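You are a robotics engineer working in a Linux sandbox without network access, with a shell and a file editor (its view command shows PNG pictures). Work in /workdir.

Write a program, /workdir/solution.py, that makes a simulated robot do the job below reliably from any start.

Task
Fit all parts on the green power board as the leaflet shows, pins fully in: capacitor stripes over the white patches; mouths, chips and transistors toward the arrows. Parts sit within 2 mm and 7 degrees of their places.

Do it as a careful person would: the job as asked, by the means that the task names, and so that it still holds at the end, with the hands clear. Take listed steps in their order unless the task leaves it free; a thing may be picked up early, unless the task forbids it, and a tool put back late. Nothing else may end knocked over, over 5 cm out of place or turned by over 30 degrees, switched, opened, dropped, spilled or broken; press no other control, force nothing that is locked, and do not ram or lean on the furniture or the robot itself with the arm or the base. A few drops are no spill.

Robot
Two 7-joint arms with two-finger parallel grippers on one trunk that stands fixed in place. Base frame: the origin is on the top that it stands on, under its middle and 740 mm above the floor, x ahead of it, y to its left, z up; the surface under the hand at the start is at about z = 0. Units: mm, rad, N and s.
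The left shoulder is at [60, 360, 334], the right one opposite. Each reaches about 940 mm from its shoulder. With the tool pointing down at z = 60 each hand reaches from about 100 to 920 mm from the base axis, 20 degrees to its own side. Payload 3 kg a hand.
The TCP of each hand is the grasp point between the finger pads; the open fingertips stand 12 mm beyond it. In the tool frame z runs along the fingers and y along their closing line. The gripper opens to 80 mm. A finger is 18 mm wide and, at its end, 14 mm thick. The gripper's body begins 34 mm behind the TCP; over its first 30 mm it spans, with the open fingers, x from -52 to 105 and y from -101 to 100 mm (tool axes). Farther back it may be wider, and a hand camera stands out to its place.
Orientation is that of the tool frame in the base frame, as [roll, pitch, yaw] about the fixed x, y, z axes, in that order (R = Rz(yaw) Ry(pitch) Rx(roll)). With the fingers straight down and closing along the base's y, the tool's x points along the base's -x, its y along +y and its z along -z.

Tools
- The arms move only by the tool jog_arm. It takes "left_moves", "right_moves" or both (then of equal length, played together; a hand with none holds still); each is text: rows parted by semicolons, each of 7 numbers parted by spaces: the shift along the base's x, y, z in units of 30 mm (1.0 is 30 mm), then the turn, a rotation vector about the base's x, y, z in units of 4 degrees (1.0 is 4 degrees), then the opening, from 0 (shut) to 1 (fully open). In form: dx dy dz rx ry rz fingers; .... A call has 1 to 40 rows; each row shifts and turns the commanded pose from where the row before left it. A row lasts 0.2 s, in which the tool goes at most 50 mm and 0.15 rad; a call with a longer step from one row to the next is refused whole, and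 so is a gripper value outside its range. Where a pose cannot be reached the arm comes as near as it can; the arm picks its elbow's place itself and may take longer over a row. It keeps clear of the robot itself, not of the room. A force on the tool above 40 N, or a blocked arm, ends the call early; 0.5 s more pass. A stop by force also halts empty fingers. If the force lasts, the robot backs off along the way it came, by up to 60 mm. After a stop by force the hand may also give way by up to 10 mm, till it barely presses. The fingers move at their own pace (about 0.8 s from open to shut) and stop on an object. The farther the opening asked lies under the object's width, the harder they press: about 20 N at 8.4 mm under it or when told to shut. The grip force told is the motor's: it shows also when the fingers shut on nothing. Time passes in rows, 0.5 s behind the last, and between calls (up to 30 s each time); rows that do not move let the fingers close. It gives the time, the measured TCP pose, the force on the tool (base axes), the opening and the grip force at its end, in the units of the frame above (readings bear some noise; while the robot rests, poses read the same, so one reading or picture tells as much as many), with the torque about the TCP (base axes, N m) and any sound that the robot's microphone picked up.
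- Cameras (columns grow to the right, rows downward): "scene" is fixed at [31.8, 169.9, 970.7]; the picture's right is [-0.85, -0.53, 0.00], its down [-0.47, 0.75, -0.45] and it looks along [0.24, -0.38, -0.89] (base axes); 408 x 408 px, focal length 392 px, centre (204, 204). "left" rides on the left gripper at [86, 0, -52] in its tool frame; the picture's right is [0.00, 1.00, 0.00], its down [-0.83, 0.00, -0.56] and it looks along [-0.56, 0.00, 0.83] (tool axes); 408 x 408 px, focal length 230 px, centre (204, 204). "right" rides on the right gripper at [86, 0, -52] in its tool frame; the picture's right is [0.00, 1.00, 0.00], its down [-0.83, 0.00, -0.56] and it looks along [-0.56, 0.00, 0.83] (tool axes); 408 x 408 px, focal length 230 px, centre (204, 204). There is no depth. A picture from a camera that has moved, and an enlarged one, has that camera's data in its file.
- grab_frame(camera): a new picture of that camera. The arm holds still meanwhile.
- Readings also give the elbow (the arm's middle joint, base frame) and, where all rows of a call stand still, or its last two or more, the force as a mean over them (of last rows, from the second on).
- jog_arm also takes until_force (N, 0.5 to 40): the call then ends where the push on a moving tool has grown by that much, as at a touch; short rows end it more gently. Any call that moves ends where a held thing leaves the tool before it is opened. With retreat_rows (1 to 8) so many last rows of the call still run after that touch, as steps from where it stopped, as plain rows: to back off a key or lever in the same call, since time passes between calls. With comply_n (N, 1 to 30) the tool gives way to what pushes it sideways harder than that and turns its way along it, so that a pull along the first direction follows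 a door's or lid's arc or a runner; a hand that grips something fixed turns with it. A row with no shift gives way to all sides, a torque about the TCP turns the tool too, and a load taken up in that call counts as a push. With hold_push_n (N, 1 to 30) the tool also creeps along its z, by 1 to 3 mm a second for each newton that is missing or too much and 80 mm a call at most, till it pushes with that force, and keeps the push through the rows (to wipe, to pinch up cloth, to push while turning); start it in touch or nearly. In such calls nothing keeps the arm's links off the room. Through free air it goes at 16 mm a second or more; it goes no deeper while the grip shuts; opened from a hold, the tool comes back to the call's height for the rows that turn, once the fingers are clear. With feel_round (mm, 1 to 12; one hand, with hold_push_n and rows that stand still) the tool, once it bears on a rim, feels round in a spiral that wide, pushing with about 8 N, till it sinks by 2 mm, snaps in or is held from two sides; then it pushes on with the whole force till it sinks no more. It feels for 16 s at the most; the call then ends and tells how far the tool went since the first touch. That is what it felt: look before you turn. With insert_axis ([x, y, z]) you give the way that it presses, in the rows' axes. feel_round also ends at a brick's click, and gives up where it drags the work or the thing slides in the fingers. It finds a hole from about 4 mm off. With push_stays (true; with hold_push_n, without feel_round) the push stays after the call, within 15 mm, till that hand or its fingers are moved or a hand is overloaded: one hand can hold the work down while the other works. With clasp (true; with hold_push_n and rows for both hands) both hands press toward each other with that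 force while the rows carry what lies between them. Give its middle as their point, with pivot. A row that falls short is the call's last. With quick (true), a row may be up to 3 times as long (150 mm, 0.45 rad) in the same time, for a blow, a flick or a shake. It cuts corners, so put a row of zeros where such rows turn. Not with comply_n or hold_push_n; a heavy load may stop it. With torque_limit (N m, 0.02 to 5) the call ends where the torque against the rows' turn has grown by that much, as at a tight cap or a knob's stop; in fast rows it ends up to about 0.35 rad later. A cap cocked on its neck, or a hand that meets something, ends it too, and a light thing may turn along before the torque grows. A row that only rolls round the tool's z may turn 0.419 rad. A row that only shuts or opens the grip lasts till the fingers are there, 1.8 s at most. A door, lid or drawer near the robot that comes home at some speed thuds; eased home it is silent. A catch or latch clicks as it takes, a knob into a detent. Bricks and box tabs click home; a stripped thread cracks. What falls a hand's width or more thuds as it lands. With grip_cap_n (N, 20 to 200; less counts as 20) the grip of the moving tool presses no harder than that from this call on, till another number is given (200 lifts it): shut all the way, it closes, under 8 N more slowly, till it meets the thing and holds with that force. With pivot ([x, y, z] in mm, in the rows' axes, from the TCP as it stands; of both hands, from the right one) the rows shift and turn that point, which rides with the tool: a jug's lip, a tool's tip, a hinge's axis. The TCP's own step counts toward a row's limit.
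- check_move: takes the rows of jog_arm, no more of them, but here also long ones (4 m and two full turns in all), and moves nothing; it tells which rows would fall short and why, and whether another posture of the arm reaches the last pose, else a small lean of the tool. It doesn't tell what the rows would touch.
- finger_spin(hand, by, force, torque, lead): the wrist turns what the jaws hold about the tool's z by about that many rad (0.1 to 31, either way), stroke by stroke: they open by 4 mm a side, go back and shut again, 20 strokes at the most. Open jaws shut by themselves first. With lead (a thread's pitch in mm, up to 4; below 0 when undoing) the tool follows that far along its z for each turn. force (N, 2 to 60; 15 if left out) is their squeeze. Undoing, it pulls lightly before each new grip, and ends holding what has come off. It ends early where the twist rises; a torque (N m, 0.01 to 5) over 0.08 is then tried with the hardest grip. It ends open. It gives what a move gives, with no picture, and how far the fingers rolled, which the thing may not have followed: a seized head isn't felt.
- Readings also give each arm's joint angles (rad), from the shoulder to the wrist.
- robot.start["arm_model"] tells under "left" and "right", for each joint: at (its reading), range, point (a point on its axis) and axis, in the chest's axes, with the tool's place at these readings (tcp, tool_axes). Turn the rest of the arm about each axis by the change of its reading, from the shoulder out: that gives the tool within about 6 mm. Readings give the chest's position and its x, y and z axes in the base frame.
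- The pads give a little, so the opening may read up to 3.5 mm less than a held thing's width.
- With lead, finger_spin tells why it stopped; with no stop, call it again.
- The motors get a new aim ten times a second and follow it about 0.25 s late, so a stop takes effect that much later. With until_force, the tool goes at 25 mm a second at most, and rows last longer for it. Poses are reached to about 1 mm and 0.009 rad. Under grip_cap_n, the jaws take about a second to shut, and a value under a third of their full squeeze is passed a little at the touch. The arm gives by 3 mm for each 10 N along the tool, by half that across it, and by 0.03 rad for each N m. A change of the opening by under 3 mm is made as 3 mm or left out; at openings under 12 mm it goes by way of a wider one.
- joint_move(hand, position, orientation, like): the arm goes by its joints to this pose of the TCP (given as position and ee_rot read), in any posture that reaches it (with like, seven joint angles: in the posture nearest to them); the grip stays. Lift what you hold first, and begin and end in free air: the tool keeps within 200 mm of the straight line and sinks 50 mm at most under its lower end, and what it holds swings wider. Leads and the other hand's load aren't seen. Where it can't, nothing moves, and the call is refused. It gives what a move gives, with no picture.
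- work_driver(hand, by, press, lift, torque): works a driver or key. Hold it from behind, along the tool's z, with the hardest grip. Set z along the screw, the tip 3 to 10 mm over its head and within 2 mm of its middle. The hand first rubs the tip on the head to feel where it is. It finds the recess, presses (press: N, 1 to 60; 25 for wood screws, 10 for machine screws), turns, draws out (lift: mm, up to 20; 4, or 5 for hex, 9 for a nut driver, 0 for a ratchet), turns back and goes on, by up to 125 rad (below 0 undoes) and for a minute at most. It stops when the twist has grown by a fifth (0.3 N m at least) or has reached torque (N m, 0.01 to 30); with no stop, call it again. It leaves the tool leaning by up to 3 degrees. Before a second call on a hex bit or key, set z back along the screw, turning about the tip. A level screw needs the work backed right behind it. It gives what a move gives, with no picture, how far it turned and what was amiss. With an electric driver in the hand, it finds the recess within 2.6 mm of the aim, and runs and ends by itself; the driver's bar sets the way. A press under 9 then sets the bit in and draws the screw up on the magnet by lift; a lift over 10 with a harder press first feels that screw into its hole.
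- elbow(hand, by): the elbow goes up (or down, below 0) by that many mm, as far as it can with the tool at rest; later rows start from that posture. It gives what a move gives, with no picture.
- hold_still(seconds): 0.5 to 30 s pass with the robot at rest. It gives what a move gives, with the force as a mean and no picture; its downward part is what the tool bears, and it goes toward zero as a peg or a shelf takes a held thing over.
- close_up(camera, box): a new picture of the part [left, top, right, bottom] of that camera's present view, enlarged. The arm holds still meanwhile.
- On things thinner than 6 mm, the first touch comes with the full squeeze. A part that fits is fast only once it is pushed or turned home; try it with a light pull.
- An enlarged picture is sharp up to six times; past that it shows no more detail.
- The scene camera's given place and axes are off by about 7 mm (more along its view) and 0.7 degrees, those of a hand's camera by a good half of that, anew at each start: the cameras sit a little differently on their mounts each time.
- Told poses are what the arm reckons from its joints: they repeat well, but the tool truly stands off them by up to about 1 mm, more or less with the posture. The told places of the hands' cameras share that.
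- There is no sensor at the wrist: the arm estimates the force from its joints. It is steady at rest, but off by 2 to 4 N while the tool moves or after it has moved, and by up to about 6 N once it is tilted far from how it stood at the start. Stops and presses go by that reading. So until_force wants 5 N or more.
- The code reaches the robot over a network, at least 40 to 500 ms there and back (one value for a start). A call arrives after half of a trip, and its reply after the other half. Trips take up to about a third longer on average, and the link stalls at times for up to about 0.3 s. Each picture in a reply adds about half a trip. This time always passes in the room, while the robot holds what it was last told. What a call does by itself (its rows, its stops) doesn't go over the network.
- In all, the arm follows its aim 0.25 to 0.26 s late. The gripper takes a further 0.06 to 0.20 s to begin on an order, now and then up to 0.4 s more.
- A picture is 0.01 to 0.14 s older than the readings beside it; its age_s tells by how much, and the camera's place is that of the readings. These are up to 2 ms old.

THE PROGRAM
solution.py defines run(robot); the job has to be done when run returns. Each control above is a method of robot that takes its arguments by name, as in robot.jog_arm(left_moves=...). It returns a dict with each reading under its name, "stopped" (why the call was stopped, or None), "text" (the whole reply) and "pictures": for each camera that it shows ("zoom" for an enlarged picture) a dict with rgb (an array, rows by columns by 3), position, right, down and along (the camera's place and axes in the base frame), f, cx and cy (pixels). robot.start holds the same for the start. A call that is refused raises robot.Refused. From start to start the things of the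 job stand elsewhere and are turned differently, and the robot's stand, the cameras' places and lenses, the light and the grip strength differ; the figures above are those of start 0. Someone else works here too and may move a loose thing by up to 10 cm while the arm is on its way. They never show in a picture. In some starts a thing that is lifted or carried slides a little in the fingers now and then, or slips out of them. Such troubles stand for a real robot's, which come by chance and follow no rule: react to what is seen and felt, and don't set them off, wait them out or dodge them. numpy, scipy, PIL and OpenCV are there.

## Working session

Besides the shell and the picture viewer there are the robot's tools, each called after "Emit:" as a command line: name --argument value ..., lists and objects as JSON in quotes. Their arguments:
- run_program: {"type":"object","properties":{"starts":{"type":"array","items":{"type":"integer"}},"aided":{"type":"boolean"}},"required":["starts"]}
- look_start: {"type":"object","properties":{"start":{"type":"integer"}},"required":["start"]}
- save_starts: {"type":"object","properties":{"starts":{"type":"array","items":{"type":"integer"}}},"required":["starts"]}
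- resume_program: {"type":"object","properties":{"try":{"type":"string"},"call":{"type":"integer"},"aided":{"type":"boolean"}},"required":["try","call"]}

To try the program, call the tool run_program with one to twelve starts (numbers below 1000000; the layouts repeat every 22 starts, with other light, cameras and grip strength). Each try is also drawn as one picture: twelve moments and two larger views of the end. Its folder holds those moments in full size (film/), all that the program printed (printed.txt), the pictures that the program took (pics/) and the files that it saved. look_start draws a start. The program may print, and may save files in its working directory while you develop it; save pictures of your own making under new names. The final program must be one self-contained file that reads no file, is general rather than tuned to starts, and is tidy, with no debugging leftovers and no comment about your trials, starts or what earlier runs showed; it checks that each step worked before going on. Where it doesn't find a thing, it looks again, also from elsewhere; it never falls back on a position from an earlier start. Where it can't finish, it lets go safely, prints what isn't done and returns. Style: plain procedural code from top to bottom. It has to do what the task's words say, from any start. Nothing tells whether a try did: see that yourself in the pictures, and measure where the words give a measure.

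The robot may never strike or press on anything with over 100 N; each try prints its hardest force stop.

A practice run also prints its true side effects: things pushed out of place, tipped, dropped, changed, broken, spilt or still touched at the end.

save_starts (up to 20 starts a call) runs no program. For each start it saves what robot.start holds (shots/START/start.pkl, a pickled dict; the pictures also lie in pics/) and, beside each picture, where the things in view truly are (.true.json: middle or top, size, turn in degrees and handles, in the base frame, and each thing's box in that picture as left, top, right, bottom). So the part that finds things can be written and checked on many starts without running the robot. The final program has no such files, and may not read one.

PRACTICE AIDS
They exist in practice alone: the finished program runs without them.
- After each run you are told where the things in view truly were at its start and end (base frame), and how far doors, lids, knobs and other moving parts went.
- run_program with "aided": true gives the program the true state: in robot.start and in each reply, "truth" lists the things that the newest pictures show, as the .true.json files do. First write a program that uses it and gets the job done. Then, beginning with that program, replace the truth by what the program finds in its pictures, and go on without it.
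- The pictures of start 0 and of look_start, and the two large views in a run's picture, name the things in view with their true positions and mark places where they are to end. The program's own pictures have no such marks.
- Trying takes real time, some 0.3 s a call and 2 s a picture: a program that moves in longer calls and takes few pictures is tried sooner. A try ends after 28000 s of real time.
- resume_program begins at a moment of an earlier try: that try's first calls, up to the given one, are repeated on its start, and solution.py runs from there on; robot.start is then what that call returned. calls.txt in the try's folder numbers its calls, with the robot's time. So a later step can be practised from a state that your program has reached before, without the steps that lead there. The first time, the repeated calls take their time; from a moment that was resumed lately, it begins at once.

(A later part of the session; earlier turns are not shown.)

View /workdir/v/a.png

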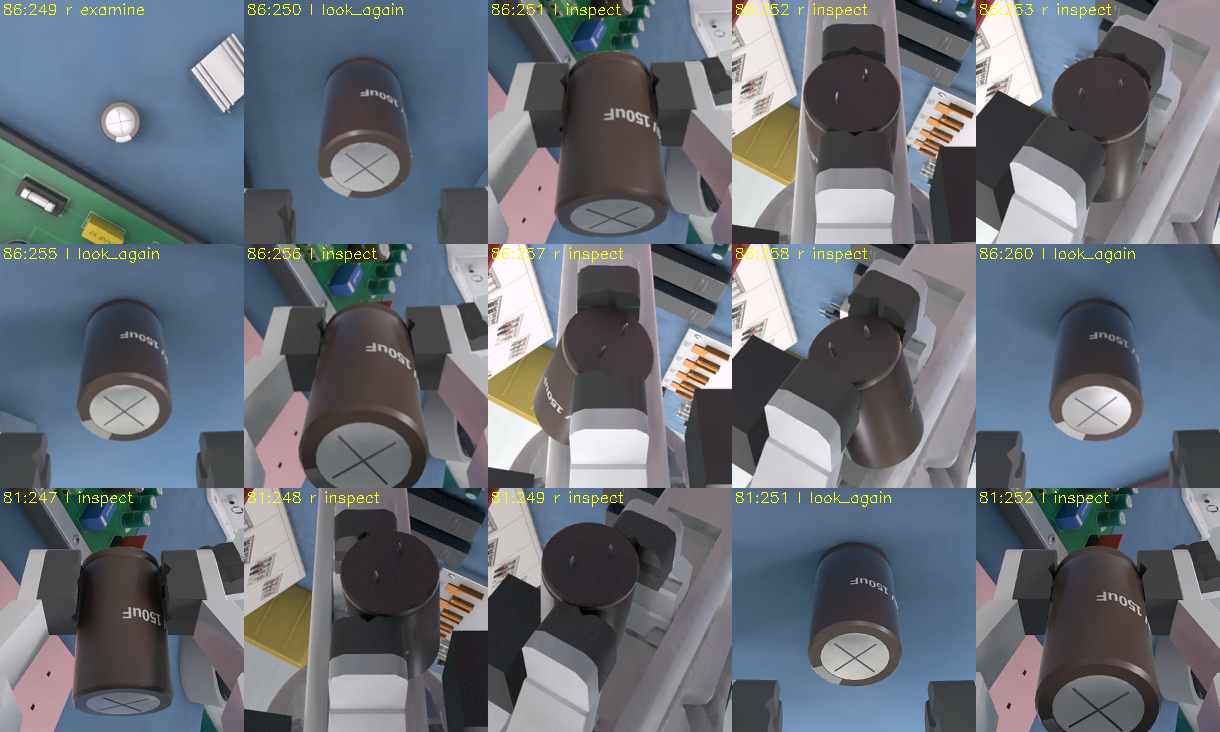

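```bash
cd /workdir && wc -l src/*.py && cat src/p8_act.py
```

```text
    82 src/p0_head.py
    65 src/p1_data.py
   164 src/p1b_models.py
   114 src/p2_arm.py
   303 src/p3_world.py
   223 src/p4_cam.py
   267 src/p5_fit.py
   209 src/p6_survey.py
   379 src/p7_plan.py
   597 src/p8_act.py
  2403 total

# ---------------------------------------------------------------- taking a part up

def set_fingers(hand, opening):
    S["opening"][hand] = min(opening, 80)
    command("jog_arm", **{hand + "_moves": row(np.zeros(6), S["opening"][hand])})


def holds(hand, grip):
    """Whether the shut fingers stand about as wide as the part is."""
    if grip.get("rough"):
        return gap(hand) > 5
    return max(grip["width"] - 3.6, 0.7) < gap(hand) < max(grip["width"] + 3, 8)


def let_go(hand, spare):
    S["held"][hand] = None
    set_fingers(hand, max(gap(hand) + 2 + spare, 13))


def mark_covered(kind, pose):
    footprint = np.zeros(MAP_SIZE, np.float32)
    draw_part(footprint, kind, shift(0, 0, 5) @ pose)
    S["clutter"][(footprint > 0) & (S["furniture"] == 0)] = TALLEST
    map_heights()


def remember(kind, pose, first=True):
    """Notes a loose part, as the first or last of its kind to be looked at, and as a thing in the way."""
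    rank = 0 if first else sum(not fit["rival"] and quality(fit) > 1 for fit in S["seen"])
    S["seen"].insert(rank, dict(kind=kind, pose=pose, score=500, colours=1, edges=1, rival=False))
    mark_covered(kind, pose)


def look_again(hand, fits, far):
    """The part's fit to a picture from far and a new one by the hand over it, or None if it is gone."""
    kind = fits[0]["kind"]
    views = [dict(far, slack=np.eye(3)), photograph(hand, middle_of(fits[0]), 36)]
    fit = best_twin(max((refine(kind, fit["pose"], views) for fit in fits), key=merit), views, 5)
    grounded = set_down(kind, fit["pose"], views[1]["camera"][:3, 3])
    if abs(grounded[2, 3] - fit["pose"][2, 3]) < 5:
        fit = refine(kind, grounded, views, (2, 1.2, 0.7), fit["wobble"], (4, 4, 0.15, 0.3, 0.3, 0.3))
    near = judge(kind, fit["pose"], views[1:])
    return fit if near["edges"] + 0.25 * near["colours"] > 0.27 else None


def close_in(fits, view, seating, failed):
    """Brings a hand over a part and looks again from there; gives the grip, or None, and the part's pose."""
    kind, pose, ready, looks = fits[0]["kind"], fits[0]["pose"], None, 0
    for _ in range(9):
        grip = choose_grip(kind, pose, seating, failed, ready)
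        if grip is None:
            break
        hand, T = grip["hand"], back(pose @ grip["pose"], STANDOFF)
        near = hand == ready and apart(tool(hand), T)[1] < 35 or looks > 2 or grip["use"] == "shove" and not grip["on_top"]
        work_with(hand)
        if grip["opening"] < S["opening"][hand]:
            set_fingers(hand, grip["opening"])
        if not travel(hand, T, posture(hand, T, posture(hand, pose @ grip["pose"]))):
            failed.append((hand, pose @ grip["pose"]))
            continue
        if grip["opening"] > S["opening"][hand]:
            set_fingers(hand, grip["opening"])
        if near:
            return grip, pose
        fits = [look_again(hand, fits, view)]
        if fits[0] is None:
            if setbacks(pose) > 1:
                failed.append((hand, pose @ grip["pose"]))
            break
        pose, ready, looks = fits[0]["pose"], hand, looks + 1
    return None, pose


def setbacks(pose):
    """Counts one more try that came to nothing at this pose, and gives their number."""
    S["setbacks"].append(pose)
    return sum(apart(pose, other)[0] < 8 for other in S["setbacks"])


def take_hold(grip, kind, pose):
    """Moves in from the standoff and shuts the fingers; tells whether they hold the part."""
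    hand, T = grip["hand"], pose @ grip["pose"]
    follow(hand, [T], step=5, until_force=12)
    if apart(tool(hand), T)[0] < 2.5:
        set_fingers(hand, 0)
        if holds(hand, grip):
            S["held"][hand] = kind
            return True
        set_fingers(hand, grip["opening"])
    follow(hand, [back(T, STANDOFF)], step=15)
    return False


def pry(grip):
    """Draws a held part out of the foam by tilting the hand over a fingertip that stands on it."""
    hand, fulcrum = grip["hand"], grip["fulcrum"]
    T = S["aim"][hand]
    limit = 0.07 * np.linalg.norm((fulcrum - T[:3, 3])[:2])  # the torque at which the fingertip bears 70 N
    for _ in range(4):
        left = np.arange(apart(T, tool(hand))[1], grip["degrees"], 0.8)
        if len(left) < 3 or follow(hand, [shift(0, 0, -4) @ tilted(T, fulcrum, d) for d in left], 1.5, torque_limit=limit):
            break


def foam_shift(before, after):
    """How far the foam round the hand goes along with it between two pictures: near 0 not at all, near 1 wholly."""
    ground = on_level(before, pixel_grid(before), FOAM_TOP)
    there = project(after, ground)
    clear = 1 - cv2.dilate(things_in(before) & things_in(after), disc(4))
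    near = np.linalg.norm(ground - before["tool"][:3, 3], axis=2) < 80
    near &= (clear & sample(clear, there, cv2.BORDER_CONSTANT)) > 0
    first, second = (likeness(cv2.GaussianBlur(view["rgb"], (0, 0), 1.5), "foam") > 0.5 for view in (before, after))
    unlike_bench = (first != (sample(second.astype(np.uint8), there) > 0))[near].sum()
    return unlike_bench / (unlike_bench + (first != second)[near].sum() + 1)


def foam_follows(hand):
    """Lifts the held part a little and moves it aside; tells whether the foam goes along."""
    T, views = shift(0, 0, 10) @ S["aim"][hand], []
    asides = [shift(*S["board"][:3, :3] @ [x, y, 3]) @ T for x, y in arc(17, start=45, step=90)]
    for P in (T, max(asides, key=lambda P: min(hand_room(P, gap(hand), 6), 5) - 9 * (effort(hand, [P]) is None))):
        follow(hand, [P], step=4)
        views.append(photograph(hand, P[:3, 3], 200))
    if foam_shift(*views) < 0.6:
        return False
    follow(hand, [T, shift(0, 0, -7) @ T], step=4)
    return True


def lift(grip, kind, pose):
    """Raises a part that the fingers have shut on; tells whether the hand has it, and nothing else with it."""
    hand = grip["hand"]
    if grip["use"] == "pry":
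        pry(grip)
    if sticks_in_foam(kind, pose) and foam_follows(hand):
        let_go(hand, RELEASE)
    follow(hand, [shift(0, 0, 6) @ S["aim"][hand], lifted(S["aim"][hand])], step=12)
    S.pop("lost at", None)
    return bool(S["held"][hand])


def shove(grip, pose):
    """Sets a fingertip down behind or on a part and moves it out of a tight spot; gives where it should lie now."""
    hand, T = grip["hand"], pose @ grip["pose"]
    ready = follow(hand, [shift(0, 0, 8 * grip["on_top"]) @ T], step=5, until_force=9)
    if ready and grip["on_top"]:
        follow(hand, [T], step=1, until_force=6)
        T = placed(T, [*T[:2, 3], tool(hand)[2, 3] - 1.5])
    if ready:
        follow(hand, [T, shift(*grip["stroke"]) @ T], step=4, until_force=14)
        pose = shift(*(0.3 if grip["on_top"] else 0.7) * (tool(hand) - T)[:2, 3], 0) @ pose
    T = shift(*[0, 0, 2] - 2 * unit(grip["way"])) @ S["aim"][hand]
    follow(hand, [T, lifted(T)], step=10)
    return pose


def shift_bin(index, goal):
    """Slides a bin by its inner wall till it stands this far to the outside of its place."""
    side, options = np.sign(BINS[index][0]), []
    wall, way = S["board"] @ bin_pose(index), S["board"][:3, 0] * side * (goal - S["bins aside"][index])
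    for hand, heading, lean, y in itertools.product(HANDS, (90, 270), (0, -20, 20, 35), (-20, -60)):
        T = wall @ shift(-72 * side, y, 117) @ turn("z", heading) @ turn("y", lean) @ DOWN
        poses = [back(T, 70), T, shift(*way) @ T, back(shift(*way) @ T, 70)]
        work = effort(hand, poses) if all(headroom(carry(P, PALM_SKIN), 6) > 4 for P in poses) else None
        if work is not None:
            options.append((work + abs(lean) / 40 - y / 100, hand, T))
    for _, hand, T in sorted(options, key=lambda option: option[0])[:3]:
        work_with(hand)
        if not travel(hand, back(T, 70)):
            continue
        set_fingers(hand, 44)
        if follow(hand, [T], step=5, until_force=10):
            set_fingers(hand, 0)
            if gap(hand) > 0.8:
                follow(hand, [shift(*way) @ T], step=5, until_force=15)
                S["bins aside"][index] += side * (tool(hand) - T)[:3, 3] @ S["board"][:3, 0]
            set_fingers(hand, 44)
        follow(hand, [back(S["aim"][hand], 70)], step=20)
        map_furniture(S["leaflet"], 5)
        if abs(S["bins aside"][index] - goal) < 15 or apart(wall, S["board"] @ bin_pose(index))[0] > 5:
            break


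def fetch(fits, view, seating, failed):
    """Takes up a part and gives the grip; or else tries to make it easier to take up, and gives None."""
    kind = fits[0]["kind"]
    grip, pose = close_in(fits, view, seating, failed)
    if grip is None:
        remember(kind, pose, first=False)
        index = bin_in_the_way(pose[:3, 3])
        if seating and setbacks(pose) > 1:
            if index is None:
                make_room(carry(pose, MODELS[kind]["middle"]))
            else:
                shift_bin(index, 44 if S["bins aside"][index] < 20 else BINS[index][3])
            failed.clear()
        return None
    hand, T = grip["hand"], pose @ grip["pose"]
    if grip["use"] == "shove":
        pose = shove(grip, pose)
    elif take_hold(grip, kind, pose) and lift(grip, kind, pose):
        return grip
    failed.append((hand, T))
    remember(kind, pose)
    return None


def move_away(candidate, failed):
    """Tries to bring a loose part into the open; tells whether it was carried there."""
    found = examine(candidate)
    grip = found and fetch(*found, [], failed)
    if grip:
        put_down(grip, candidate["kind"], [])
    return bool(grip)


def make_room(spot):
    """Moves the nearest other loose part away from a spot."""
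    near = [fit for fit in S["seen"] if lies_near(fit, spot, 110) and not lies_near(fit, spot, 12) and not fit["rival"]]
    for candidate in sorted(near, key=lambda fit: np.linalg.norm(middle_of(fit) - spot))[:3]:
        if move_away(candidate, []):
            return


def clear_narrows():
    """Moves what lies between the board and an arm's foot; once the board is filled, no hand would get there."""
    def reach(fit):
        return min(np.linalg.norm((middle_of(fit) - S["arms"][hand]["point"][0])[:2]) for hand in HANDS)

    def in_narrows(fit):
        beside = np.abs(carry(inverse(S["board"]), middle_of(fit))[:2]) - [140, 75]
        return not fit["rival"] and reach(fit) < 160 and np.linalg.norm(np.maximum(beside, 0)) < 90

    failed, tried = [], []
    for _ in range(10):
        parts = [fit for fit in S["seen"] if in_narrows(fit)]
        if parts:
            candidate = max(parts, key=lambda fit: reach(fit) - 40 * sum(lies_near(fit, spot, 15) for spot in tried))
            tried.append(middle_of(candidate))
            if not move_away(candidate, failed) and sum(lies_near(candidate, spot, 15) for spot in tried) > 1:
                make_room(tried[-1])


def put_down(grip, kind, seating):
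    """Leaves the held part on free ground or, if there is no way to any, on what is under it."""
    hand, bumps = grip["hand"], 0
    work_with(hand)
    for attempt in range(5):
        T, pose = S["held"][hand] and rest_spot(hand, kind, grip, seating * (attempt < 2), attempt > 2) or (None, None)
        if T is not None and travel(hand, shift(0, 0, STANDOFF) @ T):
            if follow(hand, [shift(0, 0, 14) @ T], step=12, until_force=12):
                follow(hand, [shift(0, 0, 0.3) @ T], step=2, until_force=7)
            if tool(hand)[2, 3] < T[2, 3] + 7 or bumps:
                break
            bumps += 1
            follow(hand, [shift(0, 0, STANDOFF) @ T], step=15)
        if T is not None:
            mark_covered(kind, pose)
    else:
        follow(hand, [placed(S["aim"][hand], [*S["aim"][hand][:2, 3], 15])], step=4, until_force=7)
    if S["held"][hand]:
        pose = tool(hand) @ inverse(grip["pose"])
        let_go(hand, SPARE)
        remember(kind, pose)
    follow(hand, [back(S["aim"][hand], STANDOFF)], step=15)


# ---------------------------------------------------------------- the part in the hand

def held_view(holder, camera, kind, grip):
    """A picture of the held part by either hand's camera, in the frame of the tool that holds it."""
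    view = photograph(camera, carry(tool(holder) @ inverse(grip["pose"]), MODELS[kind]["middle"]), 33)
    T = inverse(tool(holder))
    return dict(view, camera=T @ view["camera"], blinds=[(T @ B, pack) for B, pack in view["blinds"]],
                slack=T[:3, :3] * (camera != holder), up=T[:3, 2])


def measure_held(kind, grip, views):
    """The grip as the pictures show it, or None if they don't show the part in the fingers."""
    guess, trust = inverse(grip["pose"]), (3, 1, 3, 0.1, 0.3, 0.3)
    fit = refine(kind, guess, views, trust=trust)
    if fit["edges"] < 0.45:
        slips = [shift(x, 0, z + 6) @ turn("y", degrees) @ shift(0, 0, -6) @ guess
                 for x, z in ((0, 0), (5, 0), (-5, 0), (0, 5), (0, -5)) for degrees in (0, -20, 20, -40, 40)]
        slips = sorted((refine(kind, T, views, (3, 2), trust=trust) for T in slips), key=lambda f: -f["score"])
        fit = max(fit, refine(kind, slips[0]["pose"], views, trust=trust), key=lambda f: f["score"])
    fit = best_twin(fit, views, 10, (0,), trust=trust)
    return dict(grip, pose=inverse(fit["pose"])) if convincing(fit) else None


def meet(holder, grip, other_pose):
    """Brings the held part to where the other hand can get to this pose on it, and that hand near."""
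    other = OTHER[holder]
    station = meeting({holder: grip["pose"], other: other_pose}) if S["held"][holder] else None
    if station is None:
        return False
    if apart(S["aim"][holder], station @ grip["pose"])[1] > 20 or apart(S["aim"][holder], station @ grip["pose"])[0] > 30:
        work_with(holder)
    return travel(holder, station @ grip["pose"]) and S["held"][holder] and travel(other, back(station @ other_pose, APPROACH))


def hand_over(grip, kind, seating):
    """Passes the part to the other hand. Gives the grip of whichever hand had it last."""
    giver, taker = grip["hand"], OTHER[grip["hand"]]
    taking = best_taking(grip, seating)
    for _ in range(3):
        if taking is None or not meet(giver, grip, taking["pose"]):
            break
        S["opening"][taker] = taking["width"] + SPARE
        follow(taker, [back(S["aim"][taker], STANDOFF - APPROACH)], step=20)
        measured = measure_held(kind, grip, [held_view(giver, camera, kind, grip) for camera in HANDS])
        if measured:
            grip, pose = measured, tool(giver) @ inverse(measured["pose"])
            taking = best_taking(grip, seating, inverse(pose) @ tool(taker))
            if taking and apart(tool(taker), pose @ taking["pose"])[1] < 30:
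                S["opening"][taker] = taking["width"] + SPARE
                follow(taker, [back(pose @ taking["pose"], 25)], step=12)
                if take_hold(dict(taking, opening=taking["width"] + SPARE), kind, pose):
                    let_go(giver, SPARE - 2)
                    follow(giver, [back(S["aim"][giver], 30), back(S["aim"][giver], APPROACH)], step=20)
                    return taking
                seating = [other for other in seating if np.dot(apart(other["pose"], taking["pose"]), (1, 0.2)) > 4]
                taking = best_taking(grip, seating, taking["pose"])
        follow(taker, [back(S["aim"][taker], APPROACH - STANDOFF)], step=20)
        if not measured:
            break
    return grip


def inspect(grip, kind):
    """Shows the held part to the other hand's camera from two sides; gives the true grip, or None."""
    holder, viewer = grip["hand"], OTHER[grip["hand"]]
    foot = inverse(grip["pose"])[2, 3]
    poses = [shift(0, 0, foot + 12) @ turn("x", 180) @ turn("z", side) @ turn("y", -100) @ DOWN @ shift(0, 0, -45)
             for side in range(0, 360, 15)]
    near = inverse(tool(holder)) @ tool(viewer)
    for V in [min(poses, key=lambda V: apart(V, near)[1])] * int(np.linalg.norm(near[:3, 3]) < 200) + poses[6::12] + poses[::12]:
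        if meet(holder, grip, grip["pose"] @ V):
            break
    else:
        return None
    S["opening"][viewer] = 60
    follow(viewer, [back(S["aim"][viewer], -APPROACH)], step=30)
    views = [held_view(holder, camera, kind, grip) for camera in (holder, viewer)]
    roll = np.clip(max(np.degrees(S["arms"][holder]["range"][6] - joints(holder)[6] + [0.3, -0.3]), key=abs), -150, 150)
    roll *= np.sign(forward(holder, joints(holder))[2][6] @ tool(holder)[:3, 2])
    follow(holder, [S["aim"][holder] @ turn("z", roll * k) for k in (0.5, 1)])
    views.append(held_view(holder, viewer, kind, grip))
    follow(viewer, [back(S["aim"][viewer], APPROACH)], step=30)
    measured = S["held"][holder] and measure_held(kind, grip, views)
    return dict(measured, seen=own_fit(kind, inverse(measured["pose"]), views[0]), gap=gap(holder)) if measured else None


def own_fit(kind, guess, view):
    """The part's pose in the hand as that hand's camera alone has it."""
    return refine(kind, guess, [view], (2, 1.2, 0.7), trust=(0.5, 0.5, 0.5, 0.02, 0.02, 0.02))


# ---------------------------------------------------------------- setting a part into its place

PECK_RADII = [(0.9, 1.7), (0.9, 1.7), (0.9, 2.5, 3.2)]  # how far round the holes are sought, attempt by attempt


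def sight_place(hand, number, grip):
    """The place's pose as this arm reckons it here, from the rings round its holes."""
    board = S["board of"][hand]
    place = board @ place_pose(number)
    hover = shift(0, 0, HOVER) @ place @ grip["pose"]
    aside = (place[:3, 3] - (hover @ S["mount"][hand])[:3, 3]) * [1, 1, 0]
    expected = carry(board, holes(missing()))
    expected = expected[np.linalg.norm(expected - place[:3, 3], axis=1) < 45]
    for share in (0.9, 0.6, 0.3, 0):
        T = shift(*aside * share + [0, 0, 12]) @ hover
        row = project(dict(S["lens"][hand], camera=T @ S["mount"][hand]), place[:3, 3])[1]
        if (row > 35 and hand_is_clear(hand, T, 6) or share == 0) and effort(hand, [T]) is not None and travel(hand, T):
            rings = find_rings(photograph(hand, place[:3, 3], 42), place[:3, 3], 50)
            i, j = pair_up(expected, rings, 3.5, 0.7)
            if len(i):
                return shift(*(rings[j] - expected[i]).mean(0)) @ place
    return place


def settle(hand, T):
    """Moves to a pose and takes out what the joints' play leaves over."""
    follow(hand, [T], step=12)
    for _ in range(2):
        error = (T[:3, 3] - tool(hand)[:3, 3]) * [1, 1, 0]
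        if np.linalg.norm(error) > 0.25:
            follow(hand, [shift(*0.8 * error) @ S["aim"][hand]])


def peck(hand, seat, radii):
    """Lowers the part till it touches, at spot after spot, until its pins go in; tells whether they did."""
    offsets = [(0, 0)] + [spot for radius in radii for spot in arc(radius, step=round(54 / radius), end=350)]
    for x, y in offsets:
        T = shift(x, y, 0) @ seat
        follow(hand, [placed(T, [*S["aim"][hand][:2, 3], T[2, 3] + PIN_LENGTH + 2])])
        settle(hand, shift(0, 0, PIN_LENGTH + 2) @ T)
        for force in (6, 9):
            follow(hand, [placed(T, [*S["aim"][hand][:2, 3], T[2, 3] - 2.5])], step=1, until_force=force)
            height = tool(hand)[2, 3] - seat[2, 3]
            if height < 1 or PIN_LENGTH - 1.5 < height < PIN_LENGTH + 1.2:
                break
        if height < 2 or not S["held"][hand]:
            return height < 2
    return False


def has_slipped(grip, kind, distance, degrees):
    """Whether the fingers' gap or the hand's own camera shows the part otherwise than when it was measured."""
    hand = grip["hand"]
    if not S["held"][hand] or abs(gap(hand) - grip["gap"]) > 1:
        return True
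    if grip["steady"]:
        return False
    now = own_fit(kind, grip["seen"]["pose"], held_view(hand, hand, kind, grip))
    moved, turned = apart(grip["seen"]["pose"], now["pose"])
    return moved > distance or turned > degrees or now["edges"] < 0.4 * grip["seen"]["edges"]


def set_in(grip, kind, number, radii):
    """Takes the held part to its place and lowers it in; tells whether it went in."""
    hand = grip["hand"]
    work_with(hand)
    seat = sight_place(hand, number, grip) @ grip["pose"]
    if not S["held"][hand] or not travel(hand, shift(0, 0, HOVER) @ seat) or has_slipped(grip, kind, 1.2, 3.5):
        return False
    done = follow(hand, [shift(0, 0, 14) @ seat], step=8, until_force=12) and peck(hand, seat, radii)
    done = done and not has_slipped(grip, kind, 2.5, 8)
    if done:
        let_go(hand, RELEASE - 1)
    follow(hand, [shift(0, 0, HOVER + 6 + seat[2, 3] - S["aim"][hand][2, 3]) @ S["aim"][hand]], step=12)
    return done


def seatable(grip, number):
    """The measured grip, or the same on the part turned round where that is as good, if it can seat the part."""
    for degrees in (0, 180) if PLACES[number][0] in EITHER_WAY else (0,):
        flip = turn("z", degrees)
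        turned = dict(grip, pose=flip @ grip["pose"], seen=dict(grip["seen"], pose=grip["seen"]["pose"] @ flip))
        if seat_effort(grip["hand"], number, turned, 0) is not None:
            return turned
    return None


def deliver(grip, number, seating):
    """Sets a held part into its place and gives the hand that did it; or else puts the part down and gives None."""
    kind = PLACES[number][0]
    if grip["use"] == "hand over":
        grip = hand_over(grip, kind, seating)
    for attempt, radii in enumerate(PECK_RADII if grip["use"] == "seat" else ()):
        measured = S["held"][grip["hand"]] and inspect(grip, kind)
        if not measured:
            break
        measured["steady"] = attempt > 0 and np.less(apart(measured["pose"], grip["pose"]), (0.8, 2.5)).all()
        grip = seatable(measured, number)
        if grip is None:
            grip = measured
            break
        if set_in(grip, kind, number, radii):
            return grip["hand"]
    if S["held"][grip["hand"]]:
        put_down(grip, kind, seating)
    return None


# ---------------------------------------------------------------- the job

TIME_LIMIT = 4500  # s; after this no new attempt is begun


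def sits(number, view):
    """Whether a picture shows the part fully down in its place and the right way round."""
    kind, board = PLACES[number][0], S["board of"][view["hand"]]
    place = board @ place_pose(number)
    others = [(board @ place_pose(n), MODELS[PLACES[n][0]]["pack"]) for n in S["fitted"] if n != number]
    view = dict(view, blinds=view["blinds"] + [(T, pack) for T, pack in others if apart(T, place)[0] < 75])
    fit = refine(kind, place, [view], trust=(0.15, 0.15, 3, 0.03, 0.03, 0.03))
    turned = judge(kind, fit["pose"] @ turn("z", 180), [view])
    moved, tilted = apart(fit["pose"], place)
    return convincing(fit) and moved < 2 and tilted < 6 and turned["score"] < fit["score"] + 10


def confirm(number, hand=None):
    """Whether a part sits in its place, as the hand over it or a camera from one of several sides shows."""
    middle = carry(S["board"] @ place_pose(number), MODELS[PLACES[number][0]]["middle"])
    if hand and sits(number, photograph(hand, middle, 36)):
        return True
    for stand in ((150, 65), (170, 90), (190, 50)):
        view = look(middle, 36, [stand] + FROM_NEAR)
        if view and sits(number, view):
            return True
    return False


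def strike_off(number):
    """Counts a part that doesn't sit in its place as a loose one again."""
    place = S["board"] @ place_pose(number)
    S["fitted"].remove(number)
    S["lost at"] = [place[:3, 3]] * 2
    remember(PLACES[number][0], place)


def fit_part(number):
    """Finds a part for this place and fits it, starting over where a step goes wrong."""
    kind, failed, seating = PLACES[number][0], [], seating_grips(number)
    for _ in range(14 if seating else 0):
        found = S["reading"]["t"] < TIME_LIMIT and locate(kind)
        if not found:
            break
        grip = fetch(*found, seating, failed)
        hand = grip and deliver(grip, number, seating)
        if hand:
            S["fitted"].append(number)
            map_heights()
            if confirm(number, hand):
                return True
            strike_off(number)
    return False


def prepare():
    """Finds the board, learns the cameras' mounts and looks over the bench."""
    for hand in HANDS:
        park(hand)
    if not find_board():
        return False
    S["board of"] = {hand: S["board"] for hand in HANDS}
    map_furniture(shift(0, 250, 0), 100)
    for hand in HANDS[::-1]:
        calibrate(hand)
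    S["board"] = S["board of"]["right"]
    views = list(filter(None, (look(carry(S["board"], [x, y, 0]), 190, FROM_ABOVE) for x, y in SURVEY)))
    S["leaflet"] = find_leaflet(views)
    map_furniture(S["leaflet"], 5)
    for view in views:
        take_stock(view, list(SHAPES))
    return True


def check_board():
    """Looks over all fitted parts once more, and strikes off those that no longer sit."""
    unsure = list(S["fitted"])
    for x, elevation in itertools.product((-80, 0, 80), (90, 60)):
        view = look(carry(S["board"], [x, 0, BOARD_TOP + 12]), 85, [(220, elevation)] + FROM_NEAR)
        unsure = [n for n in unsure if not (view and abs(PLACES[n][1] - x) < 45 and sits(n, view))]
    for number in unsure:
        if not confirm(number):
            strike_off(number)


def missing():
    return [number for number in range(len(PLACES)) if number not in S["fitted"]]


def clear_hands():
    """Lowers what a hand still holds till it touches, lets go, and folds both arms."""
    for hand in HANDS:
        if S["held"][hand]:
            follow(hand, [placed(tool(hand), [*tool(hand)[:2, 3], 15])], step=4, until_force=7)
            let_go(hand, SPARE)
            follow(hand, [back(S["aim"][hand], STANDOFF)], step=15)
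        park(hand)


def safely(step, *arguments):
    """Does a step; if it breaks off, says so and frees the hands."""
    try:
        return step(*arguments)
    except (S["robot"].Refused, ArithmeticError, LookupError, RuntimeError, TypeError, ValueError, cv2.error) as error:
        print("A step broke off: %r" % error)
        clear_hands()
        return None


def run(robot):
    S.update({"robot": robot, "reading": robot.start, "fitted": [], "seen": [], "setbacks": [], "bins aside": [0, 0]})
    S.update(held={hand: None for hand in HANDS}, aim={hand: tool(hand) for hand in HANDS},
             opening={hand: gap(hand) for hand in HANDS}, working="right")
    read_arm_model()
    read_mounts()
    if safely(prepare) or safely(prepare):
        safely(clear_narrows)
        for _ in range(3):
            for number in missing():
                safely(fit_part, number)
            safely(check_board)
            if not missing() or S["reading"]["t"] > TIME_LIMIT:
                break
    else:
        print("The board was not found.")
    for index in np.flatnonzero(S["bins aside"]):
        safely(shift_bin, index, 0)
    clear_hands()
    for number in missing():
        print("Not fitted: part %d of the leaflet, a %s." % (number + 1, PLACES[number][0]))
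```

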